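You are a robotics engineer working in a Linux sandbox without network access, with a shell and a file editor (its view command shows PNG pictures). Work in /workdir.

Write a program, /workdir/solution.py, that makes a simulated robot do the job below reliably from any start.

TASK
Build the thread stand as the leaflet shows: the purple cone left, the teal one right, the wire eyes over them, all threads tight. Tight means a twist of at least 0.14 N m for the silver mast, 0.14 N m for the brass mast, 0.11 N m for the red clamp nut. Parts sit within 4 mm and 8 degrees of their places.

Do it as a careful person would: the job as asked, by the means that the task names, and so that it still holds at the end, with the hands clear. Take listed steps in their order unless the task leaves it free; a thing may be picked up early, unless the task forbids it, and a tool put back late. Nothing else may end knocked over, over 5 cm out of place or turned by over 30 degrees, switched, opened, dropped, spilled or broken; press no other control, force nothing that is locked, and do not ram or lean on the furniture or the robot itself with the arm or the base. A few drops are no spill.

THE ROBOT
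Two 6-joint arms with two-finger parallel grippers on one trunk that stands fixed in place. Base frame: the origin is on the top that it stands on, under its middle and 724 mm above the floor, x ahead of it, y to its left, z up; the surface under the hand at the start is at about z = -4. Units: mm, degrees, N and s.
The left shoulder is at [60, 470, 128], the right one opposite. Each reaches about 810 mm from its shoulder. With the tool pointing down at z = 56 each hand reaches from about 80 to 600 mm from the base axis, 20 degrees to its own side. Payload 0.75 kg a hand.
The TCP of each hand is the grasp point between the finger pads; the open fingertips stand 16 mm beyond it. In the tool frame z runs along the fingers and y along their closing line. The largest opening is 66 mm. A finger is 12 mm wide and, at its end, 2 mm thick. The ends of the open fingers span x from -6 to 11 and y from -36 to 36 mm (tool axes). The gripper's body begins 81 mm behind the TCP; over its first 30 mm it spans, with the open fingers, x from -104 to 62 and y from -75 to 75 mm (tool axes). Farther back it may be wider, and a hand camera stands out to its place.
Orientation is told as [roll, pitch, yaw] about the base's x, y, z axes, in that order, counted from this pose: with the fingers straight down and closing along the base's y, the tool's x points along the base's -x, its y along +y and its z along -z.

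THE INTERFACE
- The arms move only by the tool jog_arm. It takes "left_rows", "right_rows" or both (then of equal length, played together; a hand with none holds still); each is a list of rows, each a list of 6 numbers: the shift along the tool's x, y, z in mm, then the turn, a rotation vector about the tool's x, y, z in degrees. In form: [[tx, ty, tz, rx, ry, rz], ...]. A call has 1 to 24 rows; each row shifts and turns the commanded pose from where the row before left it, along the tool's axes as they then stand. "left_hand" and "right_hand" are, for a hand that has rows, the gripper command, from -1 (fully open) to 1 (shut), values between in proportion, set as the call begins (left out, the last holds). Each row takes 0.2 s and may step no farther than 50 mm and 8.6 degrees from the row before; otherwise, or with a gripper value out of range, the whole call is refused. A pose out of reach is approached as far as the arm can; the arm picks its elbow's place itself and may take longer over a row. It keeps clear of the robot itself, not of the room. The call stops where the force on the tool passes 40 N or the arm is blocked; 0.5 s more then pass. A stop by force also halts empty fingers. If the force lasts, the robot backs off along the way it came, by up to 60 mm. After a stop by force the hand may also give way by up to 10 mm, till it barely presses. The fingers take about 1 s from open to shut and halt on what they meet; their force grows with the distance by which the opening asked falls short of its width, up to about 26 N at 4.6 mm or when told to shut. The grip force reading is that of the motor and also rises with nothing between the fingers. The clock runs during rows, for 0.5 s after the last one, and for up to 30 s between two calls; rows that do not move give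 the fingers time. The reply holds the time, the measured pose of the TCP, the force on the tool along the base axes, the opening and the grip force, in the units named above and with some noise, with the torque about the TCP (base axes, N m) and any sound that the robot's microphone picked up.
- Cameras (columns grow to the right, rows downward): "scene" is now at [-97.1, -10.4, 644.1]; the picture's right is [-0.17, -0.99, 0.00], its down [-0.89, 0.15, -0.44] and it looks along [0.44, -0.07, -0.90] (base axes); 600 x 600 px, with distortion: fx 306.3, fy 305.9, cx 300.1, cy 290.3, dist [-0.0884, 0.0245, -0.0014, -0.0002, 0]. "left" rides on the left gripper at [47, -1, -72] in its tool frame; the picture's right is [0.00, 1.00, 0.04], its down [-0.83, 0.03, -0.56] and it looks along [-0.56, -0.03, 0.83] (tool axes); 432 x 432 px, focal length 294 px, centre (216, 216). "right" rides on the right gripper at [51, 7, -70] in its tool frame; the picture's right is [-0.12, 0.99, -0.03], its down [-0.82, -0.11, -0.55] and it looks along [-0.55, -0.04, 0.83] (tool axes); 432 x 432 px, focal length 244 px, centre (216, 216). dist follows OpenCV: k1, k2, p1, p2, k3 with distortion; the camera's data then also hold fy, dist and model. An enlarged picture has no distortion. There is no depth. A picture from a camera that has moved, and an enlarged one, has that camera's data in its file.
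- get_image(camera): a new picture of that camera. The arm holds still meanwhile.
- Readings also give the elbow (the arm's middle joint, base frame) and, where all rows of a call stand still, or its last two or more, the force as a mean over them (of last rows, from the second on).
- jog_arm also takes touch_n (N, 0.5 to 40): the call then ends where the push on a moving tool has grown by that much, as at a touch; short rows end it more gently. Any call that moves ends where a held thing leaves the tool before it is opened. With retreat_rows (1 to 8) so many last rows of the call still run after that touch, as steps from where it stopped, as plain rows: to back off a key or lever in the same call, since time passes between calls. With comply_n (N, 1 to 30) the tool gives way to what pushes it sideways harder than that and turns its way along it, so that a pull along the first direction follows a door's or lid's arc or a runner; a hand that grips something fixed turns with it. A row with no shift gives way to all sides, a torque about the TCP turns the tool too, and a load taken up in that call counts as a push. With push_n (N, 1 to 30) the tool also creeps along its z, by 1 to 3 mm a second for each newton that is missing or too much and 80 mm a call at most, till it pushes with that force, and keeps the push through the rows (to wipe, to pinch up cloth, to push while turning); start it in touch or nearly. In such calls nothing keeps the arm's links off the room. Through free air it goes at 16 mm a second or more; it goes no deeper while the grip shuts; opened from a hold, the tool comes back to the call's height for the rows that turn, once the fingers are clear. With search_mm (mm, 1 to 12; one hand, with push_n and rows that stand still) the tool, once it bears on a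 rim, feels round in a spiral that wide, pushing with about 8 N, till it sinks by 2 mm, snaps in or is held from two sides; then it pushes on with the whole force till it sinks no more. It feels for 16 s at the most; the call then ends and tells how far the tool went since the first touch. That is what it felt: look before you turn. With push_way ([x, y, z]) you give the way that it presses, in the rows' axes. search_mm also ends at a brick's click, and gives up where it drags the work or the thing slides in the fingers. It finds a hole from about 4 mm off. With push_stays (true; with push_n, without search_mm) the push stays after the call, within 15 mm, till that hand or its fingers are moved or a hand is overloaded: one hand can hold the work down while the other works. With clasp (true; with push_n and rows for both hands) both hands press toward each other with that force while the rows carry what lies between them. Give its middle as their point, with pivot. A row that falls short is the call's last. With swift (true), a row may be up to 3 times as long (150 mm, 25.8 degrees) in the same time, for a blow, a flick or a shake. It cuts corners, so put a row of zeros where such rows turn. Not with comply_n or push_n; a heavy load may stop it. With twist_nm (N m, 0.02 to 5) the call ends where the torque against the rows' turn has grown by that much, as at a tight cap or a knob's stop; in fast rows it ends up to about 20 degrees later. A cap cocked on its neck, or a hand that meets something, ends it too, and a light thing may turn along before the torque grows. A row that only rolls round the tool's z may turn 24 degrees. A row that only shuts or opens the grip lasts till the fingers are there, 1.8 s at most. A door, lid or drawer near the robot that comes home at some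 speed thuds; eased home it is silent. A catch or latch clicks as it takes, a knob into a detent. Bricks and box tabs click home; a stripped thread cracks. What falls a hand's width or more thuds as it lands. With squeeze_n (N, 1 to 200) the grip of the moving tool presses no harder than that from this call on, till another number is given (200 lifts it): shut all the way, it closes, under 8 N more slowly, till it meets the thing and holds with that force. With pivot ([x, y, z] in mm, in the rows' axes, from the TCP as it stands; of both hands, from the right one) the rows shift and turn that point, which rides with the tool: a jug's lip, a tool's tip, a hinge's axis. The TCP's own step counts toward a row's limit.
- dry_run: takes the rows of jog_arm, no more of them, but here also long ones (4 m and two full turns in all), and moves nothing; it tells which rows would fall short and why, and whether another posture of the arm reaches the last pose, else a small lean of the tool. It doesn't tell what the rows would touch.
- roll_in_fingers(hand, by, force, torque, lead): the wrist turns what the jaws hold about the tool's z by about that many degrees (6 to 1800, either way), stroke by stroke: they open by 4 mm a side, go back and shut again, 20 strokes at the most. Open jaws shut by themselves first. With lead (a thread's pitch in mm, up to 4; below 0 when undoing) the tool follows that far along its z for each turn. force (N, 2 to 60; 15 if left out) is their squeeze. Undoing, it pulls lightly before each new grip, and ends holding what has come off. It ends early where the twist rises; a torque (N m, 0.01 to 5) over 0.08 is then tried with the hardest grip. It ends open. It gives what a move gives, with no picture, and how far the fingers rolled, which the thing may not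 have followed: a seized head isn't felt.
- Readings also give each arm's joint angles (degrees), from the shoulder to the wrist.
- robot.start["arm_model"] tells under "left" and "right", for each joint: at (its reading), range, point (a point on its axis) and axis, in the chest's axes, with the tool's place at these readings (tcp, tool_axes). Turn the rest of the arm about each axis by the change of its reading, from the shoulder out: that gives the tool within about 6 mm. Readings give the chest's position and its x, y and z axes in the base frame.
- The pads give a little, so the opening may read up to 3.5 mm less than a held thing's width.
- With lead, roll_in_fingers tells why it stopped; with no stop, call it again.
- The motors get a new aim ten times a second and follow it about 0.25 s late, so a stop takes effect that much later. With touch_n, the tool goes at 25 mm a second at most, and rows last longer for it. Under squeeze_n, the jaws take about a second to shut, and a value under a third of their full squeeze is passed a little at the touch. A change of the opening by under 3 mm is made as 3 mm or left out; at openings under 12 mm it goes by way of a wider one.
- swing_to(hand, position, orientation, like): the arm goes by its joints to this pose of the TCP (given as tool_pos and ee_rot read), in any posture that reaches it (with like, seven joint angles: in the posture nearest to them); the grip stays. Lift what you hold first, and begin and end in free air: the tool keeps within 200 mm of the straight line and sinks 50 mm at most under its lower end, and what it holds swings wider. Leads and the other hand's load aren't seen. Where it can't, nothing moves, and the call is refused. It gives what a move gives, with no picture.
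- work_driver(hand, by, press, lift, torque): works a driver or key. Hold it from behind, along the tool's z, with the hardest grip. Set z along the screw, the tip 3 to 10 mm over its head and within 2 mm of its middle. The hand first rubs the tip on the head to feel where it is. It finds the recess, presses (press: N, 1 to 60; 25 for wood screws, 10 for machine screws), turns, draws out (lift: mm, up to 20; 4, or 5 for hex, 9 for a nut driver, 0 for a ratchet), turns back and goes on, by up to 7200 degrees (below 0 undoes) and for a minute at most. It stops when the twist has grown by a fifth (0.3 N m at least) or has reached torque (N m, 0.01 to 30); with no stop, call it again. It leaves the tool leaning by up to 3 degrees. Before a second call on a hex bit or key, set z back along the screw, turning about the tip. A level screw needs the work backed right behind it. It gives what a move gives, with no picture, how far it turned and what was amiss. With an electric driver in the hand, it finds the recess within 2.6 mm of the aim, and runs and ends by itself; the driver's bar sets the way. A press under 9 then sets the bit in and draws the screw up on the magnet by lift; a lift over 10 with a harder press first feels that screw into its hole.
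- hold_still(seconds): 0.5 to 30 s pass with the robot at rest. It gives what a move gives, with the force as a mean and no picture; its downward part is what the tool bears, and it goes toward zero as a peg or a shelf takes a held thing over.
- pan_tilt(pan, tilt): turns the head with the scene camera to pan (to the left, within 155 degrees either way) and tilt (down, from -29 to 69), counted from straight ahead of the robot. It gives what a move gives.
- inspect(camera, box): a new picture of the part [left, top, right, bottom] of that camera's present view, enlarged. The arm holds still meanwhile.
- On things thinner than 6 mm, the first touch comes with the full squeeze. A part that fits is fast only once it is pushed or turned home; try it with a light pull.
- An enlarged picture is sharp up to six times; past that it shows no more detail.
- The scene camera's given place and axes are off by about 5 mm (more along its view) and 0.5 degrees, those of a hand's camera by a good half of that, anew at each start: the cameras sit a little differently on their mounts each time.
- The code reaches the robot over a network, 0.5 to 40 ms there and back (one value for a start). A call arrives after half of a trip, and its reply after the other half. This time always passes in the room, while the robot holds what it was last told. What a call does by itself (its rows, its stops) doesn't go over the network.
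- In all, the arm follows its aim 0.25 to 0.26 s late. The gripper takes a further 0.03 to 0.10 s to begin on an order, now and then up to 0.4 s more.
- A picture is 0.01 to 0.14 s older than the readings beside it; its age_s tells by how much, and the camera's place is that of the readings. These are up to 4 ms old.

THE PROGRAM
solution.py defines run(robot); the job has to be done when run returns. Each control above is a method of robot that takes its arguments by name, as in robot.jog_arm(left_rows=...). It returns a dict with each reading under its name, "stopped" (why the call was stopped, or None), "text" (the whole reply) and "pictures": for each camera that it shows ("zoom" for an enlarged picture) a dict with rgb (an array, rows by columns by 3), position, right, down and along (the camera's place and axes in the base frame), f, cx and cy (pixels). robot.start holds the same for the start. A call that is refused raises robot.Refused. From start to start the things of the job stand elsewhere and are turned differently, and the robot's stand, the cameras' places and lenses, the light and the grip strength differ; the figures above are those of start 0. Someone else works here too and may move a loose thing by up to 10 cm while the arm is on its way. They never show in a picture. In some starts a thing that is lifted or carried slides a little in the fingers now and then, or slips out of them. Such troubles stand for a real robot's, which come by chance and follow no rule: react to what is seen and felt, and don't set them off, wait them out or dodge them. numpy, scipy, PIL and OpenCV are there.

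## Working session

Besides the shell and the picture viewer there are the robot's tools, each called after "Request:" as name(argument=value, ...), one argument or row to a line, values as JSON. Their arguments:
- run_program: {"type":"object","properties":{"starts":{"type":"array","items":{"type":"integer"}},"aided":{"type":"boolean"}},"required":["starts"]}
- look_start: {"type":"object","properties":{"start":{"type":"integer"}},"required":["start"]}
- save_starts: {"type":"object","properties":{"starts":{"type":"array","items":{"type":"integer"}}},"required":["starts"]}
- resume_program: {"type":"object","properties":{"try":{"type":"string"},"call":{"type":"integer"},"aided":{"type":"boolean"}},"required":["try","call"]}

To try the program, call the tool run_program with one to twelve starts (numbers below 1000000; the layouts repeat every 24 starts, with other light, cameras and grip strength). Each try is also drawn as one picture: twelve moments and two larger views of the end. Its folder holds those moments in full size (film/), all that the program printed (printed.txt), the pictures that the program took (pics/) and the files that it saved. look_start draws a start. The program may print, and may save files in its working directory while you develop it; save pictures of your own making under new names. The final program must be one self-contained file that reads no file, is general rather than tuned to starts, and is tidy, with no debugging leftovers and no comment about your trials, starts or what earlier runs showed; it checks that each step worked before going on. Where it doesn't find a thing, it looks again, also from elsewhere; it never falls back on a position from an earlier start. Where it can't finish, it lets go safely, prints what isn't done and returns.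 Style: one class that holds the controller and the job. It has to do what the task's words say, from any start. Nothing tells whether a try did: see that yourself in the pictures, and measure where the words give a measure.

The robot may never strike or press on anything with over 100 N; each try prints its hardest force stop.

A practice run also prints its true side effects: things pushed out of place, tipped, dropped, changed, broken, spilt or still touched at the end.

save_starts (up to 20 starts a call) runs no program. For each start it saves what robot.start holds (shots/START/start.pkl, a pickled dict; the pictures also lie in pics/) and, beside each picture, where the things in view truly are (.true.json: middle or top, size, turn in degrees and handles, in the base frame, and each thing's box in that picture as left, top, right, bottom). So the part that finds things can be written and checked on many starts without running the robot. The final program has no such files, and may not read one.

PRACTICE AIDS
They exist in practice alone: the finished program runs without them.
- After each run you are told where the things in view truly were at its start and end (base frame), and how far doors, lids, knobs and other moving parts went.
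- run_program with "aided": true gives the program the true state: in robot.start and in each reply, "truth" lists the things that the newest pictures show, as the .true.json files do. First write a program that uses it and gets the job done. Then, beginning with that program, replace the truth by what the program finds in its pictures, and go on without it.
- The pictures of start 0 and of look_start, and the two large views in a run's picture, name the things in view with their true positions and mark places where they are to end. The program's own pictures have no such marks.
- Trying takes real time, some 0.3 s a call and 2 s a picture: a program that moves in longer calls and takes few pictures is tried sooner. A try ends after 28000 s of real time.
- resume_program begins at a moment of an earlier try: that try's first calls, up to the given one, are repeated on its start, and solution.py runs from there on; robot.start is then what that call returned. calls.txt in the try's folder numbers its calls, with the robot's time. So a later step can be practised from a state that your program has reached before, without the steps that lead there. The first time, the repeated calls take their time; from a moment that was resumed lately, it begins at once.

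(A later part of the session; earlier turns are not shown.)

```bash
cd /workdir; wc -l solution.py dev/src/*; cmp solution.py dev/final_candidate3.py && echo same; cat dev/src/a_head.py
```

```text
  1798 solution.py
   572 dev/src/a_head.py
   160 dev/src/b_filter.py
   317 dev/src/c_vision.py
   177 dev/src/d_motion.py
   568 dev/src/e_job.py
  3592 total
same
"""Builds the thread stand: masts, spindles, saucers, cones, guide bar and clamp nut.

Every part has an outline model. One Kalman filter matches the models to the edges in the
pictures of all three cameras, and so learns the places of the parts together with the errors
of the arms and the cameras. The world frame is the top of the parts board. Its unit is the
millimetre of the models; the robot is scaled to it, since the kit's true size is not known.
"""
import re
from functools import cache
from itertools import product
from types import SimpleNamespace as Bag

import cv2
import numpy as np
from scipy.linalg import block_diag
from scipy.sparse.csgraph import dijkstra
from scipy.spatial import cKDTree
from scipy.spatial.distance import cdist
from scipy.spatial.transform import Rotation

DEG = np.pi / 180
SAME = np.eye(4)


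# ---------------------------------------------------------------- rigid motions

def pose(position=(0, 0, 0), axes=np.eye(3)):
    position, axes = np.asarray(position, float), np.asarray(axes, float)
    out = np.zeros(np.broadcast_shapes(position.shape[:-1], axes.shape[:-2]) + (4, 4))
    out[..., :3, :3], out[..., :3, 3], out[..., 3, 3] = axes, position, 1
    return out


def shift(x=0, y=0, z=0):
    return pose([x, y, z])


def spin(axis, angle):
    """Turn about the x, y or z axis; the angle may be an array."""
    i, j = {"x": (1, 2), "y": (2, 0), "z": (0, 1)}[axis]
    out = np.tile(SAME, np.shape(angle) + (1, 1))
    out[..., i, i] = out[..., j, j] = np.cos(angle)
    out[..., j, i], out[..., i, j] = np.sin(angle), -np.sin(angle)
    return out


def motion(step):
    """Pose from a shift and a rotation vector."""
    step = np.asarray(step, float)
    return pose(step[..., :3], Rotation.from_rotvec(step[..., 3:]).as_matrix())


def step_of(place):
    return np.r_[place[:3, 3], Rotation.from_matrix(place[:3, :3]).as_rotvec()]


def rows_through(tools):
    """The rows of a jog from the first of some tool poses through the others."""
    return np.array([step_of(step) for step in inv(tools[:-1]) @ tools[1:]]) / spread(1, 1)


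def between(start, end, count):
    """Poses on the straight way from one pose to another, without the first."""
    return start @ motion(np.arange(1, count + 1)[:, None] / count * step_of(inv(start) @ end))


def inv(place):
    return np.linalg.inv(place)


def turned(place, vectors):
    return np.asarray(vectors, float) @ np.swapaxes(place[..., :3, :3], -1, -2)


def carry(place, points):
    origin = place[..., :3, 3] if np.ndim(points) == 1 else place[..., None, :3, 3]
    return turned(place, points) + origin


def scaled(place, factor):
    return pose(place[..., :3, 3] * factor, place[..., :3, :3])


def adjoint(place):
    """Maps a small step in the axes of a pose to a twist about the world's origin."""
    axes = place[:3, :3]
    return np.block([[axes, np.cross(place[:3, 3], axes.T).T], [np.zeros((3, 3)), axes]])


def length(vectors):
    return np.sqrt(np.einsum("...i,...i", vectors, vectors))


def unit(vectors):
    return vectors / (length(vectors)[..., None] + 1e-12)


def grid(*ranges):
    return np.stack(np.meshgrid(*ranges, indexing="ij"), -1).reshape(-1, len(ranges)).astype(float)


def ranked(entries):
    return sorted(entries, key=lambda entry: -entry.score)


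def spread(mm, degrees):
    return np.r_[np.ones(3) * mm, np.ones(3) * degrees * DEG]


def lean(place):
    """Angle between a pose's z axis and the vertical, in degrees."""
    return np.arccos(np.clip(place[..., 2, 2], -1, 1)) / DEG


def alike(places, other, degrees):
    """Tells which poses are turned by less than so much from another one."""
    return (places * other)[..., :3, :3].sum((-1, -2)) > 1 + 2 * np.cos(degrees * DEG)


def heading(place):
    """A pose's turn about the vertical."""
    return np.arctan2(place[1, 0] - place[0, 1], place[0, 0] + place[1, 1])


DOWN = spin("y", np.pi)


# ---------------------------------------------------------------- solids

def lathe(profile, at=SAME):
    """Solid of revolution; the profile runs anticlockwise in (radius, height)."""
    corners = np.array(profile, float)
    way = unit(np.diff(corners, axis=0))
    return Bag(round=True, at=at, corners=corners, normals=way[:, ::-1] * [1, -1])


def prism(polygon, low, high, at=SAME):
    """Upright solid over a convex, anticlockwise polygon."""
    corners = np.array(polygon, float)
    way = unit(np.roll(corners, -1, 0) - corners)
    return Bag(round=False, at=at, corners=corners, normals=way[:, ::-1] * [1, -1],
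               low=low, high=high)


def block(half_x, half_y, low, high, at=SAME):
    return prism(np.array([(-1, -1), (1, -1), (1, 1), (-1, 1)]) * [half_x, half_y], low, high, at)


def rounded(corners):
    """Polygon from corners given as (x, y, radius)."""
    points, out = np.array(corners, float)[:, :2], []
    for i, (_, _, radius) in enumerate(corners):
        into = unit(points[i] - points[i - 1])
        bend = np.arccos(into @ unit(points[(i + 1) % len(points)] - points[i]))
        centre = points[i] + radius * (into[::-1] * [-1, 1] - into * np.tan(bend / 2))
        angles = np.arctan2(-into[0], into[1]) + np.linspace(0, bend, 5)
        out.extend(centre + radius * np.c_[np.cos(angles), np.sin(angles)])
    return out


def ring(radius, height, gap):
    angles = np.linspace(0, 2 * np.pi, max(int(2 * np.pi * radius / gap), 4), endpoint=False)
    cos, sin = np.cos(angles), np.sin(angles)
    return np.c_[radius * cos, radius * sin, 0 * cos + height], np.c_[-sin, cos, 0 * cos]


def line(start, end, gap):
    start, way = np.asarray(start, float), np.subtract(end, start)
    count = int(length(way) / gap + 0.7)
    return start + (np.arange(count)[:, None] + 0.5) / max(count, 1) * way, \
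        np.tile(unit(way), (count, 1))


def edges(solid, eye, gap):
    """Points and tangents on those rims and silhouettes of a solid that face an eye."""
    corners, normals, found = solid.corners, solid.normals, [np.zeros((2, 0, 3))]
    if solid.round:
        for i, (radius, height) in enumerate(corners[1:-1]):
            points, ways = ring(radius, height, gap)
            sight = np.c_[points[:, :2] @ eye[:2] / radius - radius, eye[2] - points[:, 2]]
            facing = (sight @ normals[i:i + 2].T).max(1) > 0
            found.append((points[facing], ways[facing]))
        for low, high, (out, up) in zip(corners, corners[1:], normals):
            if out > 0.05:
                cos = (low[0] - up / out * (eye[2] - low[1])) / (length(eye[:2]) + 1e-9)
                for side in (1, -1) if abs(cos) < 1 else ():
                    angle = np.arctan2(eye[1], eye[0]) + side * np.arccos(cos)
                    plane = np.array([[np.cos(angle), np.sin(angle), 0], [0, 0, 1]])
                    found.append(line(low @ plane, high @ plane, gap))
    else:
        facing = ((eye[:2] - corners) * normals).sum(1) > 0
        for i, (one, two) in enumerate(zip(corners, np.roll(corners, -1, 0))):
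            for height, open_to in ((solid.low, eye[2] < solid.low),
                                    (solid.high, eye[2] > solid.high)):
                if facing[i] or open_to:
                    found.append(line([*one, height], [*two, height], gap))
            if facing[i] != facing[i - 1] or facing[i] and normals[i] @ normals[i - 1] < 0.5:
                found.append(line([*one, solid.low], [*one, solid.high], gap))
    return tuple(np.vstack(column) for column in zip(*found))


def outline_of(solids, eye, gap):
    """The edges of several solids, in their common frame."""
    found = [edges(solid, carry(inv(solid.at), eye), gap) for solid in solids]
    return (np.vstack([carry(solid.at, points) for solid, (points, _) in zip(solids, found)]),
            np.vstack([turned(solid.at, ways) for solid, (_, ways) in zip(solids, found)]))


def hides(solid, points, eye):
    """Tells for which of the points the solid stands in the line of sight."""
    points, eye = carry(inv(solid.at), points), carry(inv(solid.at), eye)
    far, way = length(eye - points)[:, None], unit(eye - points)
    corners, normals, near = solid.corners, solid.normals, 1.5
    with np.errstate(all="ignore"):
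        if not solid.round:
            faces = np.vstack([np.c_[normals, np.zeros(len(normals))], [0, 0, 1], [0, 0, -1]])
            levels = np.r_[(normals * corners).sum(1), solid.high, -solid.low] - 0.1
            rate = way @ faces.T
            hit = (levels - points @ faces.T) / rate
            return np.where(rate < 0, hit, near).max(1).clip(near) < \
                np.minimum(np.where(rate >= 0, hit, far), far).min(1)
        out, up = normals.T
        level = (normals * corners[:-1]).sum(1) - up * points[:, 2:]
        rate = -up * way[:, 2:]
        a = out ** 2 * (way[:, :2] ** 2).sum(1)[:, None] - rate ** 2
        b = out ** 2 * (way[:, :2] * points[:, :2]).sum(1)[:, None] - level * rate
        c = out ** 2 * (points[:, :2] ** 2).sum(1)[:, None] - level ** 2
        hit = (np.sqrt(b * b - a * c + 1e-9) * [[[1]], [[-1]]] - b) / a
        spot = points[:, None] + hit[..., None] * way[:, None]
        spot = np.stack([np.hypot(spot[..., 0], spot[..., 1]), spot[..., 2]], -1) - corners[:-1]
        sides = np.diff(corners, axis=0)
        share = (spot * sides).sum(-1) / (sides ** 2).sum(1)
        return ((hit > near) & (hit < far) & (abs(share - 0.5) <= 0.5)
                & (abs((spot * normals).sum(-1)) < 0.01)).any((0, 2))


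def behind_balls(balls, points, eye):
    """Tells for which of the points one of the balls stands in the line of sight."""
    way, centres = unit(points - eye), balls[:, :3] - eye
    along = way @ centres.T
    nearest = np.clip(along, 0, length(points - eye)[:, None])
    return (length(centres) ** 2 + nearest * (nearest - 2 * along) < balls[:, 3] ** 2).any(1)


def skin(solids, gap):
    """Points all over the surface of some solids."""
    cloud = []
    for solid in solids:
        corners = solid.corners
        if solid.round:
            rims = np.vstack([corners] + [line(a, b, gap)[0] for a, b in zip(corners, corners[1:])])
            points = np.vstack([ring(radius, height, gap)[0] for radius, height in rims])
        else:
            rim = np.vstack([corners] + [line(a, b, gap)[0]
                                         for a, b in zip(corners, np.roll(corners, -1, 0))])
            top = grid(*map(np.arange, rim.min(0), rim.max(0), (gap, gap)))
            top = top[(((top[:, None] - corners) * solid.normals).sum(2) < 0).all(1)]
            points = np.vstack([np.c_[top, np.full(len(top), solid.high)]]
                               + [np.c_[rim, np.full(len(rim), height)]
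                                  for height in np.r_[solid.low:solid.high:gap, solid.high]])
        cloud.append(carry(solid.at, points))
    return np.vstack(cloud)


# ---------------------------------------------------------------- the kit

TABLE = -11.3
BOARD = (133.0, 313.3)
LEAFLET_FACING = np.array([-0.81, 0, 0.59])  # it leans back from the board's far edge
LEAFLET_LEFT, TABLE_END = -100, 300
FOOT_PLACE = shift(45.4)
PEGS = [shift(85.3, y) for y in (152.4, -152.4)]  # the board's holders for the masts
PLATE, STUD_X, STUD_TOP = 13.7, 35.6, 28.0
BOSS_X, BOSS_Y, BOSS_TOP = -26.2, 57.2, 33.8
SILVER_TOP, BRASS_TOP, BAR_TOP = 101.9, 94.3, 11.6


def mast(shoulder, top):
    return [lathe([(0, 0), (11.7, 0), (11.7, 19.9), (7.5, 19.9), (7.5, shoulder),
                   (2.8, shoulder), (2.8, top), (0, top)])]


SHAPES = {
    "board": [block(*BOARD, TABLE, -1), block(129.9, 310.2, -1.1, 0)]
    + [block(14.9, 14.9, 0, 18.7, shift(-86, y)) for y in (171.5, -171.5)]
    + [lathe([(0, 0), (3.3, 0), (3.3, 9.4), (0, 9.4)], peg) for peg in PEGS],
    "foot": [prism(rounded([(-64.2, -99.7, 18), (11.4, -99.7, 27), (63.9, -28.4, 15),
                            (63.9, 28.4, 15), (11.4, 99.7, 27), (-64.2, 99.7, 18)]), 0, PLATE),
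             lathe([(2.9, PLATE), (2.9, STUD_TOP), (0, STUD_TOP)], shift(STUD_X))]
    + [lathe([(0, PLATE), (13.1, PLATE), (13.1, BOSS_TOP), (7.4, BOSS_TOP), (5.8, BOSS_TOP - 1.6),
              (5.8, PLATE)], shift(BOSS_X, y)) for y in (BOSS_Y, -BOSS_Y)],
    "silver": mast(SILVER_TOP, 115.7),
    "brass": mast(BRASS_TOP, 117.7),
    "spindle": [lathe([(0, 0), (3.9, 0), (5.7, 1.8), (5.7, 117.1), (3.9, 118.9), (0, 118.9)])],
    "saucer": [lathe([(6.3, 2), (6.3, 0), (24, 0), (27.8, 3), (28, 13.3), (26.4, 13.3), (26, 3.8),
                      (6.3, 3.8), (6.3, 2)])],
    "cone": [lathe([(6.5, 12), (11.3, 0), (22.8, 0), (22.2, 10.3), (24.2, 12.4), (17.4, 87.6),
                    (10.1, 91.7), (10.1, 101), (6.5, 101), (6.5, 12)])],
    "bar": [block(11.3, 74.1, 0, BAR_TOP), lathe([(4, BAR_TOP), (3.4, BAR_TOP), (3.4, 0)])]
    + [lathe([(0.9, 11.3), (0.9, 52.5)], shift(0, y, 6) @ spin("y", -90 * DEG))
       for y in (BOSS_Y, -BOSS_Y)]
    + [lathe([(6.4, -0.5), (7.3, 0), (5.5, 0), (6.4, -0.5)], shift(-59.1, y, 6))
       for y in (BOSS_Y, -BOSS_Y)],
    "nut": [lathe([(0, 0), (12.7, 0), (12.7, 12.8), (11.9, 16.1), (10, 18), (0, 18)])],
}

# Where the fingers take a part, its width there, and how far beyond the TCP that spot lies.
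GRIPS = {name: Bag(height=height, width=width, depth=depth) for name, height, width, depth in (
    ("silver", 64, 15, 0), ("brass", 60, 15, 0), ("collar", 11, 23.4, 8), ("spindle", 90, 11.4, 0),
    ("saucer", 8, 56, 10.5), ("cone", 54, 40.9, 5), ("bar", 6.5, 22.6, 11.5),
    ("nut", 7.5, 25.4, 11), ("flutes", 11, 25.4, 11))}

# What each part sits on and where. Then, as heights over that place, where it starts to go on,
# where it is surely on, where the hand lets it go and where its thread catches. Last, its pitch
# and how well it has to be aimed.
SEATS = {name: Bag(on=on, at=np.array(at), entry=entry, started=started, release=release,
                   thread=thread, pitch=pitch, aim=aim)
         for name, on, at, entry, started, release, thread, pitch, aim in (
    ("silver", "foot", (STUD_X, 0, PLATE + 2.4), 11.9, 8.3, 2.1, 3.6, 1.25, 0.8),
    ("brass", "silver", (0, 0, SILVER_TOP + 1.2), 12.6, 9, 2.1, 3.6, 1.25, 0.8),
    ("spindle", "foot", (BOSS_X, BOSS_Y, 15.4), 18.4, 14.4, -1.5, 0, 0, 1),
    ("saucer", "spindle", (0, 0, 18.6), 100.3, 96.3, 0.8, 0, 0, 1),
    ("cone", "spindle", (0, 0, 22.6), 96.3, 92.3, 0, 0, 0, 1.5),
    ("bar", "brass", (0, 0, BRASS_TOP), 23.4, 20.4, 0, 0, 0, 0.7),
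    ("nut", "brass", (0, 0, BRASS_TOP + BAR_TOP), 11.8, 8.8, 3, 6.9, 1, 0.7))}
NOTCH = 7.5  # degrees between the grips of a stroke
SHORT_STROKE = 8  # notches
MOST_BOUTS = 10  # of turning one part, before its thread is given up
BAR_LEAD = 1.5  # degrees by which the guide bar is set ahead, since the nut takes it back a little

# How a thread is tightened: where the fingers hold it, at which tilts and how hard. It is tight
# once the wrist has read the least twist (the task's, plus its own friction) and the flutes force
# the fingers so far apart, once a stroke's three highest readings are firm, or once one is the
# most. The nut gets less than the masts, so that it does not turn them, and the bar with them.
MAST_FINISH = Bag(spot=GRIPS["collar"], tilts=(28, 38), squeeze=200,
                  apart=1.1, least=0.14 + 0.08, firm=0.28, most=0.42)
NUT_FINISH = Bag(spot=GRIPS["flutes"], tilts=(0, 10, 20, 30, 40), squeeze=17,
                 apart=0.5, least=0.11 + 0.09, firm=0.26, most=0.33)

# Hue and its tolerance, then the ranges of saturation and of brightness against white.
COLOURS = {"purple": (280, 45, 0.15, 1, 0.1, 2), "teal": (180, 28, 0.3, 1, 0.1, 2),
           "red": (358, 20, 0.4, 1, 0.2, 2), "yellow": (42, 20, 0.5, 1, 0.15, 2),
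           "wood": (30, 22, 0.2, 0.62, 0.3, 2), "black": (0, 180, 0, 0.4, 0, 0.42),
           "grey": (0, 180, 0, 0.3, 0.3, 2)}


def room_behind(points, leeway=0):
    """How far points are from the leaflet, or beside it from the table's far edge."""
    return np.maximum((points - (BOARD[0], 0, TABLE)) @ LEAFLET_FACING + leeway,
                      np.minimum(points[..., 1] - LEAFLET_LEFT, TABLE_END - points[..., 0]))


def attitudes(kind, fallen):
    """The ways in which a part usually rests, or the other ways."""
    usual, other, count = {
        "silver": ([0], [93], 90), "brass": ([0], [93], 90), "spindle": ([0], [90], 90),
        "saucer": ([0, 20], [180, 160], 8), "cone": ([0], [95], 48), "bar": ([0], [180], 90),
        "nut": ([0, 30, 90], [180], 12)}[kind]
    return [spin("z", yaw) @ spin("y", tilt * DEG) for tilt in (other if fallen else usual)
            for yaw in np.arange(count if tilt % 180 or kind == "bar" else 1) * 2 * np.pi / count]


# ---------------------------------------------------------------- the arms

UPPER_ARM, FOREARM, HAND = 305.9, 300.0, 199.7
LIMITS = np.array([(-170, 170), (-88, 77), (14, 163), (-165, 165), (12, 123), (-170, 170)]) * DEG
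NEAR_ENOUGH = np.array([0.04, 0.06, 0.06, 0.12, 0.12, 0.3]) * DEG
OPEN = 66.0
PLAY = spread(0.7, 0.15)  # what the calibration leaves of the tool's error
PUSH = spread(1.5, 1) * (1, 1, 0, 0, 0, 1)  # how a thing may be pushed along the board
HINGE = spread(0.5, 0.5) * (1, 1, 1, 1, 1, 4)  # how the guide bar may sit on its mast
SLIP = spread(1, 1) * (1.5, 0.3, 1.5, 0.8, 3, 0.8)  # how a part may shift in the fingers
ARM_BALLS = {link: np.array([(0, 0, z, radius) for z in np.linspace(0, end, count)])
             for link, end, count, radius in ((1, 260, 5, 60), (2, 300, 8, 42))}
POLE_BALLS = np.array([(0, 0, 0, 55)] + [(-z / 6, 0, z, 32) for z in range(30, 640, 30)])
FIXED_BALLS = np.vstack([POLE_BALLS] + [[(60, y, 10, 105), (60, y, 128, 70)] for y in (470, -470)])


def links(joints):
    """Frames of the six joints (the last is the tool's), from the shoulder."""
    yaw, lift, elbow, roll, wrist, twist = np.moveaxis(joints, -1, 0)
    frames = [spin("z", yaw)]
    for reach, axis, angle in ((0, "y", lift), (UPPER_ARM, "y", elbow), (FOREARM, "z", roll),
                               (0, "y", wrist), (HAND, "z", twist)):
        frames.append(frames[-1] @ shift(z=reach) @ spin(axis, angle))
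    return frames


def joint_axes(frames):
    return np.stack([frame[..., :3, k] for frame, k in zip(frames, (2, 1, 1, 2, 1, 2))], -2)


def joints_for(tool):
    """Elbow-up joint angles for tool poses given from the shoulder."""
    x, y, z = np.moveaxis(tool[..., :3, 3] - HAND * tool[..., :3, 2], -1, 0)
    cos = (x * x + y * y + z * z - UPPER_ARM ** 2 - FOREARM ** 2) / (2 * UPPER_ARM * FOREARM)
    yaw, elbow = np.arctan2(y, x), np.arccos(np.clip(cos, -1, 1))
    lift = np.arctan2(np.hypot(x, y), z) \
        - np.arctan2(FOREARM * np.sin(elbow), UPPER_ARM + FOREARM * np.cos(elbow))
    rest = spin("y", -lift - elbow) @ spin("z", -yaw) @ tool
    return np.stack([yaw, lift, elbow, np.arctan2(rest[..., 1, 2], rest[..., 0, 2]),
                     np.arccos(np.clip(rest[..., 2, 2], -1, 1)),
                     np.arctan2(rest[..., 2, 1], -rest[..., 2, 0])], -1)


def longest_run(flags):
    """Indices of the longest unbroken run of true flags on a ring."""
    twice = np.r_[flags, flags]
    pieces = np.split(np.arange(len(twice)), np.flatnonzero(~twice))
    return max((piece[twice[piece]] for piece in pieces), key=len)[:len(flags)] % len(flags)


def shortest_way(distances, free):
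    """The shortest way from node 0 to node 1 over legs that prove free, if there is one."""
    while (onward := dijkstra(distances, indices=1, return_predecessors=True)[1])[0] >= 0:
        way = [0]
        while way[-1] != 1 and free(way[-1], onward[way[-1]]):
            way.append(onward[way[-1]])
        if way[-1] == 1:
            return way
        distances[way[-1], onward[way[-1]]] = distances[onward[way[-1]], way[-1]] = np.inf
    return None


def slack(joints):
    """How far the joints are from their nearest limit, in degrees."""
    return np.minimum(joints - LIMITS[:, 0], LIMITS[:, 1] - joints).min(-1) / DEG


def grips(spot, tilt, headings):
    """Tool poses round a part's axis that lean from it by some degrees, in the part's frame."""
    height = spot.height + np.copysign(3 * np.sin(tilt * DEG), np.cos(tilt * DEG))
    return shift(z=height) @ spin("z", np.asarray(headings) * DEG) @ spin("y", -tilt * DEG) \
        @ DOWN @ shift(z=-spot.depth)


def gape(spot):
    """The opening with which the fingers pass over a part."""
    return min(spot.width + 18, OPEN)


def weight_on(joints):
    """Rough torque of the arm's own weight on each joint, in N m."""
    frames = links(joints)
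    spots, axes = np.stack([frame[..., :3, 3] for frame in frames], -2), joint_axes(frames)
    torque = 0
    for link, newtons, along in ((1, 8, 200), (2, 7.5, 180), (4, 7, 90)):
        lever = carry(frames[link], [0, 0, along])[..., None, :] - spots
        torque += (np.cross(lever, [0, 0, -newtons]) * axes).sum(-1) * (np.arange(6) <= link)
    return torque / 1000


def sag(joints):
    """How far the joints hang from their aim."""
    return weight_on(joints) * np.array([0, 0.19, 0.17, 0.4, 0.4, 0]) * DEG


def stiction(joints):
    """How far the aim has to lead before the joints follow."""
    return (np.array([0.27, 0.25, 0.25, 0.18, 0.16, 0.2]) + 0.065 * abs(weight_on(joints))) * DEG


def hand_balls(opening):
    """The fingers, the gripper and its cameras as balls (x, y, z, radius) in the tool frame."""
    balls = [(0, y, -98, 21) for y in np.linspace(-60, 60, 7)]
    balls += [(0, 0, -135, 36), (0, 0, -170, 36), (52, 0, -82, 17), (32, 0, -100, 17),
              (-45, 0, -135, 20), (-85, 0, -140, 35)]
    for z in (13, 8, 2, -5, -14, -25, -38, -54, -70):
        radius, half = np.clip(1 + 0.18 * (16 - z), 3, 14), min(6 + 0.28 * (16 - z), 24)
        across = np.linspace(radius / 2 - half, half - radius / 2, int(1.4 * half / radius) + 1)
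        balls += [(x, side * (opening / 2 + radius - 1.5), z, radius)
                  for x in across for side in (1, -1)]
    return np.array(balls)


# ---------------------------------------------------------------- pictures

SURE, LIKELY = 0.62, 0.45  # shares of a part's outline that lie on edges


def camera_pose(picture):
    axes = np.c_[picture["right"], picture["down"], picture["along"]]
    return pose(picture["position"], Rotation.from_matrix(axes).as_matrix())


def coloured(rgb, colour):
    """Mask of the pixels that have a colour; the picture's brightest areas count as white."""
    image = cv2.GaussianBlur(rgb.astype(np.float32), (0, 0), 1)
    light = image.mean(2)
    white = np.median(image[light >= np.percentile(light, 85)], 0)
    hue, saturation, value = cv2.split(cv2.cvtColor(image / white, cv2.COLOR_RGB2HSV))
    middle, tolerance, dullest, richest, darkest, brightest = COLOURS[colour]
    return ((abs((hue - middle + 180) % 360 - 180) <= tolerance)
            & (saturation >= dullest) & (saturation <= richest)
            & (value >= darkest) & (value <= brightest)).astype(np.float32)


def gradients(image):
    """Colour gradients; differences of hue count more than those of light."""
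    image = np.log(cv2.GaussianBlur(image.astype(np.float32), (0, 0), 0.8) + 40)
    image = 2.5 * image - 1.5 * image.mean(2, keepdims=True)
    return cv2.Sobel(image, -1, 1, 0) / 4, cv2.Sobel(image, -1, 0, 1) / 4


def edge_field(view, shrink):
    """Edge directions of the shrunk picture as complex numbers of the doubled angle."""
    if shrink not in view.fields:
        dx, dy = gradients(cv2.resize(view.rgb, None, fx=1 / shrink, fy=1 / shrink,
                                      interpolation=cv2.INTER_AREA))
        slope = dx + 1j * dy
        view.fields[shrink] = (slope ** 2).sum(2) / ((abs(slope) ** 2).sum(2) + 0.005)
    return view.fields[shrink]


def pixels(view, points):
    """Pixels of points that are given in the camera's frame."""
    density = view.focal / np.maximum(points[..., 2], 1)
    return np.stack([view.centre[k] + density * points[..., k] for k in (0, 1)], -1)


def pixel_normals(points, ways):
    return unit(np.cross(points, ways)[..., :2])


def values_at(image, spots):
    """The image's values at some pixels; zero outside it."""
    x, y = np.moveaxis(np.rint(spots).astype(np.int32), -1, 0)
    inside = (x >= 0) & (y >= 0) & (x < image.shape[1]) & (y < image.shape[0])
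    return image.ravel()[(y * image.shape[1] + x) * inside] * inside


def edge_score(view, points, ways, grain):
    """How well the points of many outlines (camera frame) agree with the edges within a grain."""
    shrink = max(1, round(grain * view.focal / max(np.median(points[:, 0, 2]), 40)))
    normals = pixel_normals(points if ways.ndim == 3 else points.mean(0), ways)
    field = values_at(edge_field(view, shrink), (pixels(view, points) + 0.5) / shrink - 0.5)
    return (field * (normals[..., 0] - 1j * normals[..., 1]) ** 2).real


def balanced(scores):
    """One score for each outline, high only where all its stretches agree."""
    return np.mean([piece.mean(1).clip(0) ** 0.5 for piece in np.array_split(scores, 8, 1)], 0)


def edges_near(view, spots, normals, reach):
    """Offsets and strengths of the four best edges along each normal."""
    steps = np.arange(-reach - 1, reach + 2)
    where = (spots[:, None] + steps[:, None] * normals[:, None]).astype(np.float32)
    dx, dy, light = (cv2.remap(image, where, None, cv2.INTER_LINEAR)
                     for image in (*view.slopes, view.light))
    nx, ny = normals.T[..., None, None]
    across, along = length(dx * nx + dy * ny), length(dy * nx - dx * ny)
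    strength = ((across - 0.025) / 0.08).clip(0, 1) * (2 - 4 * along / (across + 1e-6)).clip(0, 1)
    before, here, after = ((across * light)[:, k:k + len(steps) - 2] for k in range(3))
    peak = (here > before) & (here >= after)
    bend = np.minimum(before - 2 * here + after, -1e-6)
    offsets = steps[1:-1] + peak * 0.5 * (before - after) / bend
    strength = strength[:, 1:-1] * peak
    best = np.argsort(-strength, 1)[:, :4]
    return np.take_along_axis(offsets, best, 1), np.take_along_axis(strength, best, 1)


def measure(outline, reach):
    """Filter rows of a projected outline, with the edges within so many millimetres of it."""
    view, local = outline.view, outline.local
    density, normals = view.focal / local[:, 2], pixel_normals(local, outline.along)
    span = int(np.clip(reach * np.median(density), 2, 40) + 1)
    offsets, strengths = edges_near(view, pixels(view, local), normals, span)
    pull = np.c_[normals, -(normals * local[:, :2]).sum(1) / local[:, 2]] * density[:, None]
    weight = min(1, (6 + outline.thing.radius / 8) / len(local))
    return (np.c_[pull, np.cross(local, pull)] @ outline.slopes, offsets, strengths,
            reach * density / 2, np.hypot(0.5, 0.3 * density), np.full(len(local), weight))
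```

```bash
cd /workdir; sed -n 1,420p dev/src/e_job.py
```

```text
    # ------------------------------------------------------------ choosing grips

    def standoff(self, part):
        """The tool's shift from a grip to where the fingers are clear of the part."""
        spot = GRIPS[part.kind]
        return shift(z=-(2 * part.middle[2] - spot.height - spot.depth / 2 + 30))

    def costs(self, arm, part, tools, rise, gaps):
        """How awkward it is to enter grips along the fingers and leave upward, or the reverse."""
        back = self.standoff(part)
        joints = self.joints_at(arm, np.array([tools, tools @ scaled(back, 0.4), tools @ back,
                                               shift(z=rise / 2) @ tools, shift(z=rise) @ tools]))
        room, slant, costs = slack(joints).min(0), 180 - lean(tools), np.full(len(tools), np.inf)
        if (able := (room > 0) & (slant < 65)).any():
            joints = joints[:, able]
            near = gaps(joints).min(0)
            costs[able] = np.where(near > -1, 30 * np.exp(-near / 3), np.inf) + slant[able] / 20 \
                + 20 / (room[able] + 1) + (joints ** 2).max(0) @ (0, 0, 0, 1, 0, 1 / 3)
        return costs

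    def choose(self, part, options):
        """The best of some scored tool poses that the robot permits, if there is one."""
        refused = []
        for option in ranked(option for option in options if np.isfinite(option.score)):
            if not any(option.arm is other.arm and alike(option.tool, other.tool, 14)
                       for other in refused):
                if self.permitted(option.arm, [option.tool @ self.standoff(part), option.tool]):
                    return option
                refused.append(option)
        return None

    def plan(self, part, start, goal, rise=0):
        """The arm and the grip that suit best to take a part from one pose to another, if any."""
        spot, options = GRIPS[part.kind], []
        headings = (90, 270) if part.kind == "bar" else np.arange(0, 360, 15)
        for arm in self.arms:
            gaps = self.clearance(arm, gape(spot), ignore=part, alone=True)
            for tilt, shallower in product(range(-168, 181, 12), (0, max(12 - spot.depth, 1.5))):
                holds = grips(spot, tilt, headings) @ shift(z=-shallower)
                tools = start @ holds
                costs = self.costs(arm, part, tools, 35, gaps) + 6 * (shallower > 0)
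                if np.isfinite(costs.min()):
                    put = self.costs(arm, part, goal @ holds, rise + 20, gaps)
                    costs += put if part.kind == "bar" else put.min()
                    costs += 3 * sum(alike(tools, tried, 25) for tried in part.tried)
                    options += [Bag(score=-cost, arm=arm, grip=grip, tool=tool)
                                for cost, grip, tool in zip(costs, holds, tools)]
        return self.choose(part, options)

    def delivery(self, part, goal, rise=0):
        """The best way, if there is any, to lower the held part to a goal."""
        arm, headings = part.holder, np.arange(0, 1 if part.kind == "bar" else 360, 5) * DEG
        tools = goal @ spin("z", headings) @ inv(part.own.value)
        gaps = self.clearance(arm, gape(GRIPS[part.kind]), ignore=part)
        costs = self.costs(arm, part, tools, rise + 15, gaps)
        return self.choose(part, [Bag(score=-cost, arm=arm, tool=tool)
                                  for cost, tool in zip(costs, tools)])

    def tool_for(self, part, goal):
        """The tool's pose that puts the held part at a goal; a round one keeps its heading."""
        turn = heading(inv(goal) @ self.place(part)) * (part.kind != "bar")
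        return goal @ spin("z", turn) @ inv(part.own.value)

    def resting_places(self, part):
        """Poses in which a part may be laid on free spots of the board, the upright ones first."""
        points, spots = self.obstacles(part), grid(range(-90, 91, 15), range(-270, 271, 15))
        others = cKDTree(points[points[:, 2] > 2, :2])
        room = np.minimum(others.query(spots)[0], (BOARD - abs(spots)).min(1) + 10)
        spots = [spots[(room * (abs(spots[:, 1] - y) < 90)).argmax()] for y in (0, 180, -180)]
        tilts = {"bar": [0], "saucer": [0, 72]}.get(part.kind, [0, 92])
        for tilt, spot, yaw in product(tilts, spots, range(0, 360, 45)):
            turn = spin("z", yaw * DEG) @ spin("y", tilt * DEG)
            cloud = turned(turn, part.cloud - part.middle)
            if others.query(cloud[:, :2] + spot)[0].min() > 10:
                yield pose([*spot, -cloud[:, 2].min()]) @ turn @ pose(-part.middle)

    # ------------------------------------------------------------ handling parts

    def cameras(self):
        return [self.head] + [arm.camera for arm in self.arms]

    def reach_in(self, arm, part, grip, spot):
        """Brings the open fingers round a part, after a close look at it."""
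        back, expected = self.standoff(part), self.place(part)
        self.park(self.other(arm))
        self.travel(arm, expected @ grip @ back)
        self.fingers(arm, gape(spot))
        self.doubt(part.own, spread(0.7, 0.7) * (not part.holder))
        views = self.look(self.standing(), self.middle(part), part.radius + 25,
                          [self.head, arm.camera], wide=[arm.camera])
        if part.match < SURE + 0.08 and not part.holder:
            self.track(views, part, spread(1, 2), pose(part.middle))
            if part.kind in ("nut", "saucer"):
                turns = attitudes(part.kind, False) + attitudes(part.kind, True)
                places = pose(self.middle(part)) @ turns @ pose(-part.middle)
                self.reconsider(views[1:], part, places)
            if part.match < LIKELY:
                self.find(part, views[:1], SURE)
                raise RuntimeError(f"the {part.name} is not where it was")
            if not alike(self.place(part), expected, 15):
                raise RuntimeError(f"the {part.name} does not lie as it seemed to")
        if part.match < 0.3:
            raise RuntimeError(f"the {part.name} is not seen before the fingers")
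        goal = self.place(part) @ grip
        self.settle(arm, goal @ back, 2)
        self.glide(arm, goal @ shift(z=-4))
        self.settle(arm, goal)

    def grasp(self, part, plan):
        """Shuts the fingers on a part."""
        arm, spot = plan.arm, GRIPS[part.kind]
        part.tried.append(plan.tool)
        self.reach_in(arm, part, plan.grip, spot)
        self.fingers(arm, 0)
        if abs(arm.opening * self.scale.value[0] - spot.width + 1.5) > 5:
            raise RuntimeError(f"the fingers have missed the {part.name}")
        tool, point = self.place(arm), (0, 0, spot.height)
        off = carry(inv(tool) @ self.place(part), point) - carry(inv(plan.grip), point)
        self.suppose(part, tool @ pose(off * (1, 0, 1)) @ inv(plan.grip), SLIP, arm, about=tool)

    def watch(self, part, centre, radius, slip=1):
        """Sees with all cameras how a held part sits in the fingers."""
        self.doubt(part.own, slip * SLIP, inv(part.own.value))
        views = self.look([part] + self.standing(), centre, radius, self.cameras())
        self.track(views, part, SLIP, inv(part.own.value))
        if part.match < 0.3:
            raise RuntimeError(f"the {part.name} is not seen in the fingers")

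    def lift(self, part):
        self.glide(part.holder, shift(z=35) @ self.place(part.holder), 6)
        self.watch(part, self.middle(part), part.radius + 25, slip=0)

    def bring(self, part, goal, rise=0):
        """Carries the held part to some height over a goal."""
        if not (way := self.delivery(part, goal, rise)):
            raise RuntimeError(f"the {part.name} can't reach its place in this grip")
        self.travel(way.arm, shift(z=rise + 15) @ way.tool)

    def align(self, part, goal, within):
        """Steers the held part to a pose by sight."""
        for _ in range(4):
            self.settle(part.holder, self.tool_for(part, goal), 0.8 * within, part.own.value[:3, 3])
            self.watch(part, goal[:3, 3], max(part.radius, 60), slip=0.1)
            if length((self.place(part) - goal)[:2, 3]) < within:
                break

    def insert(self, part):
        """Gets the held part started on its stud or spindle, or in its hole."""
        arm, fit = part.holder, SEATS[part.kind]
        self.watch(part, self.middle(part), part.radius + 45)
        if self.support(part).match < LIKELY:
            self.check_stand(self.foot)
        for attempt in range(6):
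            aside = spin("z", 2.4 * attempt) @ shift(0.2 * attempt) @ spin("z", -2.4 * attempt)
            mouth = self.seat(part) @ aside @ shift(z=fit.entry)
            self.align(part, mouth @ shift(z=2.5), fit.aim)
            self.glide(arm, self.tool_for(part, mouth @ shift(z=-8)), 2)
            self.watch(part, mouth[:3, 3], max(part.radius, 60))
            if self.sits(part, fit.started):
                return
            self.glide(arm, shift(z=fit.entry + 6 - self.height(part)) @ self.place(arm), 3)
            self.check_stand(self.support(part))
        raise RuntimeError(f"the {part.name} does not go on")

    def lower(self, part):
        """Slides the held part down to its seat and leaves it there."""
        arm, start, end = part.holder, self.height(part), SEATS[part.kind].release
        for height in np.linspace(start, end, 2 + int(abs(start - end) / 15))[1:]:
            self.glide(arm, self.tool_for(part, self.seat(part) @ shift(z=height)), 4)
            if self.height(part) > height + 8:
                break
        self.let_go(arm, part, GRIPS[part.kind], self.foot)

    def lay_down(self, part, places):
        """Sets the held part down in the first of some poses that the hand can reach."""
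        place = next((place for place in places if self.delivery(part, place)), None)
        if place is None:
            raise RuntimeError(f"there is no place to lay the {part.name} down")
        self.bring(part, place)
        self.settle(part.holder, self.tool_for(part, shift(z=8) @ place))
        self.glide(part.holder, self.tool_for(part, place), 2)
        self.let_go(part.holder, part, GRIPS[part.kind], None)

    def withdraw(self, arm, part, spot):
        self.fingers(arm, gape(spot))
        self.glide(arm, self.place(arm) @ self.standoff(part))

    def let_go(self, arm, part, spot, holder):
        """Opens the fingers, draws them back and looks at the part."""
        self.suppose(part, self.place(part), spread(1, 1.5) * (1, 1, 2.5, 1, 1, 1), holder)
        self.withdraw(arm, part, spot)
        self.check_stand(part)

    def check_stand(self, thing):
        """Measures the stand, which may have been pushed a little, and one thing on or near it."""
        self.doubt(self.base, 0.1 * PUSH)
        self.doubt(self.foot.own, PUSH)
        centre = carry(self.place(self.foot), (0, 0, 40))
        views = self.look(self.standing(), centre, 130, self.cameras())
        if self.foot.match < SURE:
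            self.track(views, self.foot, PUSH)
            if self.foot.match < 0.35:
                raise RuntimeError("the stand is not where it was")
        views = self.look(self.standing(), self.middle(thing), thing.radius + 20, self.cameras())
        if thing.match < SURE and thing is not self.foot:
            self.track(views, thing, spread(1, 1.5), pose(thing.middle))
            if thing.match < 0.35:
                thing.known, thing.holder = False, None
                raise RuntimeError(f"the {thing.name} is not seen where it should be")

    # ------------------------------------------------------------ screwing

    def arc(self, part, spot, tilts):
        """Brings a hand round a part, and gives the grips of its longest clockwise stroke."""
        arcs = []
        for arm, tilt in product(self.arms, tilts):
            options = grips(spot, tilt, np.arange(360, 0, -NOTCH))
            tools = self.place(part) @ options
            joints = self.joints_at(arm, np.array([tools, tools @ self.standoff(part)]))
            gaps = self.clearance(arm, gape(spot), ignore=part, alone=True)
            span = longest_run((slack(joints[0]) > 4) & (gaps(joints[0]) > 1)
                               & (abs(joints[0] - np.roll(joints[0], 1, 0)).max(1) < 30 * DEG))
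            doors = np.flatnonzero((slack(joints[1]) > -2)[span] & (gaps(joints[1]) > 1)[span])
            if len(span) > SHORT_STROKE and len(doors):
                arcs.append(Bag(score=len(span) - tilt / 4, arm=arm, spot=spot, grips=options[span],
                                door=doors[len(doors) // 2], stride=1 if tilt else 3))
        if not arcs:
            raise RuntimeError(f"no hand can turn the {part.name}")
        arc = ranked(arcs)[0]
        self.reach_in(arc.arm, part, arc.grips[arc.door], spot)
        arc.tools = self.place(part) @ arc.grips
        return arc

    def swing(self, arc, end, rise=0):
        """Moves the hand along the arc, raised by so much on the way; returns a stop's reason."""
        start = length(self.joints_at(arc.arm, arc.tools) - arc.arm.joints).argmin()
        count = max(int(np.ceil(abs(end - start) / arc.stride)), 1)
        tools = arc.tools[np.linspace(start, end, count + 1).round().astype(int)]
        tools = np.concatenate([shift(z=rise) @ tools, tools[-1:]]) if rise else tools[1:]
        return self.follow(arc.arm, self.joints_at(arc.arm, tools), swift=True)

    def swing_back(self, arc, end):
        """Opens the fingers and takes them along the arc, clear of what lies below."""
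        self.fingers(arc.arm, gape(arc.spot))
        if stopped := self.swing(arc, end, 7 * (arc.stride == 1)):
            raise RuntimeError(f"the {arc.arm.name} arm was stopped: {stopped}")

    def swing_on(self, arc, end):
        """Turns the gripped part, and tells whether it is still well between the fingers."""
        stopped = self.swing(arc, end)
        return not stopped and arc.arm.opening * self.scale.value[0] > arc.spot.width - 4

    def run_down(self, part, turns):
        """Spins a part down its thread by so many turns."""
        spot = GRIPS["flutes" if part.kind == "nut" and turns < 4 else part.kind]
        arc = self.arc(part, spot, (0, 10, 20, 30, 40))
        notches = int(turns * 360 / NOTCH)
        while notches > 0:
            stroke = min(notches, len(arc.tools) - 1)
            self.swing_back(arc, 0)
            self.settle(arc.arm, arc.tools[0], 1.5)
            self.fingers(arc.arm, 0, 8 if part.kind == "nut" else 16)
            if not self.swing_on(arc, stroke):
                break
            notches -= stroke
        self.swing_back(arc, arc.door)
        self.suppose(part, self.place(part) @ shift(z=-turns * SEATS[part.kind].pitch), PUSH)
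        self.let_go(arc.arm, part, arc.spot, self.foot)

    def wrench(self, part, arc, finish, notches):
        """Makes one slow stroke till the part is tight; tells whether it ran freely to the end.

        A nut that takes the guide bar along has become as tight as the masts under it.
        """
        arm, skew = arc.arm, heading(self.misfit(self.bar)) / DEG
        self.fingers(arm, 0, finish.squeeze)
        narrowest, twists = arm.opening, [0, 0]
        for notch in notches:
            if not self.swing_on(arc, notch):
                return False
            narrowest = min(narrowest, arm.opening)
            twists.append(arm.twist)
            enough = finish.least if arm.opening > narrowest + finish.apart else finish.most
            if max(twists) > enough or np.mean(sorted(twists)[-3:]) > finish.firm or (
                    part.kind == "nut" and arm.twist > finish.least and self.skew() < skew - 1.5):
                part.tight = True
                return False
        return True

    def tighten(self, part):
        """Turns a part by its flutes till it is tight or slips; the nut only over a square bar."""
        finish = NUT_FINISH if part.kind == "nut" else MAST_FINISH
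        arc = self.arc(part, finish.spot, finish.tilts)
        first = max(len(arc.tools) // 2 - 12, 0)
        for _ in range(5):
            self.swing_back(arc, first)
            if part.kind == "nut" and abs(self.skew()) > self.allowed_skew + 1:
                break
            self.settle(arc.arm, arc.tools[first])
            if not self.wrench(part, arc, finish, range(first + 1, len(arc.tools) - first)):
                break
        self.swing_back(arc, arc.door)
        self.let_go(arc.arm, part, arc.spot, self.foot)

    def skew(self):
        """Sees by how many degrees the guide bar is turned from its seat."""
        bar, seat = self.bar, self.seat(self.bar)

        def agreement(place):
            self.suppose(bar, place, HINGE, self.foot)
            self.project(outlines := self.outlines(views, [bar]))
            return sum(edge_score(outline.view, outline.local[None], outline.along[None], 2).sum()
                       for outline in outlines)

        self.suppose(bar, seat, HINGE, self.foot)
        views = self.look(self.standing(), seat[:3, 3], 110, self.cameras())
        if bar.match < SURE:
            before = self.belief()
            best = max(seat @ spin("z", np.arange(0, 180, 2) * DEG), key=agreement)
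            self.believe(before)
            self.reconsider(views, bar, best @ spin("z", np.array([0, np.pi])))
        if bar.match < 0.35:
            raise RuntimeError(f"the {bar.name} is not seen on its mast")
        return heading(self.misfit(bar)) / DEG

    def slacken(self, nut):
        """Undoes the nut by a short stroke, which frees the guide bar."""
        arc = self.arc(nut, NUT_FINISH.spot, NUT_FINISH.tilts)
        nut.tight, self.slackened = False, True
        self.swing_back(arc, SHORT_STROKE)
        self.settle(arc.arm, arc.tools[SHORT_STROKE])
        self.fingers(arc.arm, 0)
        for notch in reversed(range(SHORT_STROKE)):
            if not self.swing_on(arc, notch):
                break
        self.swing_back(arc, arc.door)
        self.let_go(arc.arm, nut, arc.spot, self.foot)

    def turn_bar(self, degrees):
        """Takes the loose guide bar beside the nut and turns it on its mast."""
        bar, start = self.bar, self.place(self.bar)
        goal = start @ spin("z", degrees * DEG)
        for beside in (shift(y=38), shift(y=-38)):
            if plan := self.plan(bar, start @ beside, goal @ beside):
                self.reach_in(plan.arm, bar, beside @ plan.grip, GRIPS["bar"])
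                self.fingers(plan.arm, 0, 8)
                self.glide(plan.arm, goal @ beside @ plan.grip, 3)
                self.settle(plan.arm, goal @ beside @ plan.grip)
                self.suppose(bar, goal, HINGE, self.foot)
                self.withdraw(plan.arm, bar, GRIPS["bar"])
                self.check_stand(self.foot)
                return
        raise RuntimeError(f"no hand can turn the {bar.name}")

    def square_bar(self, nut):
        """Brings the guide bar back over the cones, and asks less each time it doesn't follow."""
        skew = self.skew()
        if nut.tight and abs(skew + BAR_LEAD) > 7.5 and not self.slackened:
            self.slacken(nut)
            skew = self.skew()
        while not nut.tight and abs(skew) > self.allowed_skew:
            self.turn_bar(turn := -np.clip(skew, -18, 18))
            before, skew = skew, self.skew()
            if abs(before) - abs(skew) < abs(turn) / 5:
                self.allowed_skew *= 1.6

    # ------------------------------------------------------------ the job

    def support(self, part):
        return next(thing for thing in self.things
                    if thing.kind == SEATS[part.kind].on and thing.side in (0, part.side))

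    def seat(self, part):
        """Where a part belongs, going by the thing that carries it."""
        support = self.support(part)
        axes = self.place(support if support.kind == "spindle" else self.foot)[:3, :3]
        return pose(carry(self.place(support), SEATS[part.kind].at * (1, part.side, 1)), axes) \
            @ spin("z", BAR_LEAD * DEG * (part is self.bar))

    def misfit(self, part):
        return inv(self.seat(part)) @ self.place(part)

    def height(self, part):
        return self.misfit(part)[2, 3]

    def sits(self, part, height):
        """Tells whether a part is in line with its seat and less than so high over it."""
        off = self.misfit(part)
        return part.known and length(off[:2, 3]) < 3.5 and off[2, 3] < height and lean(off) < 7

    def done(self, part):
        return part.holder is self.foot and self.sits(part, 2.5) \
            and (part.tight or not SEATS[part.kind].thread)

    def restage(self, part, goal, rise):
        """Stands a part up or lays it elsewhere, so that a hand can then take it to a goal."""
        start = self.place(part)
        for place in self.resting_places(part):
            plan = self.plan(part, start, place)
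            if plan and (lean(place) < lean(start) - 60 or self.plan(part, place, goal, rise)):
                self.grasp(part, plan)
                self.lift(part)
                self.lay_down(part, [place])
                return
        raise RuntimeError(f"no hand can take the {part.name} to its seat")

    def mount(self, part):
        """Fetches a part and sets it on its seat, or lays it where a hand can do so."""
        fit = SEATS[part.kind]
        goal, rise = self.seat(part) @ shift(z=fit.release), fit.entry - fit.release
        if not self.held(part):
            if not (plan := self.plan(part, self.place(part), goal, rise)):
                self.restage(part, goal, rise)
                return
            self.grasp(part, plan)
        if not self.sits(part, fit.started):
            self.lift(part)
            self.bring(part, goal, rise)
            self.insert(part)
```

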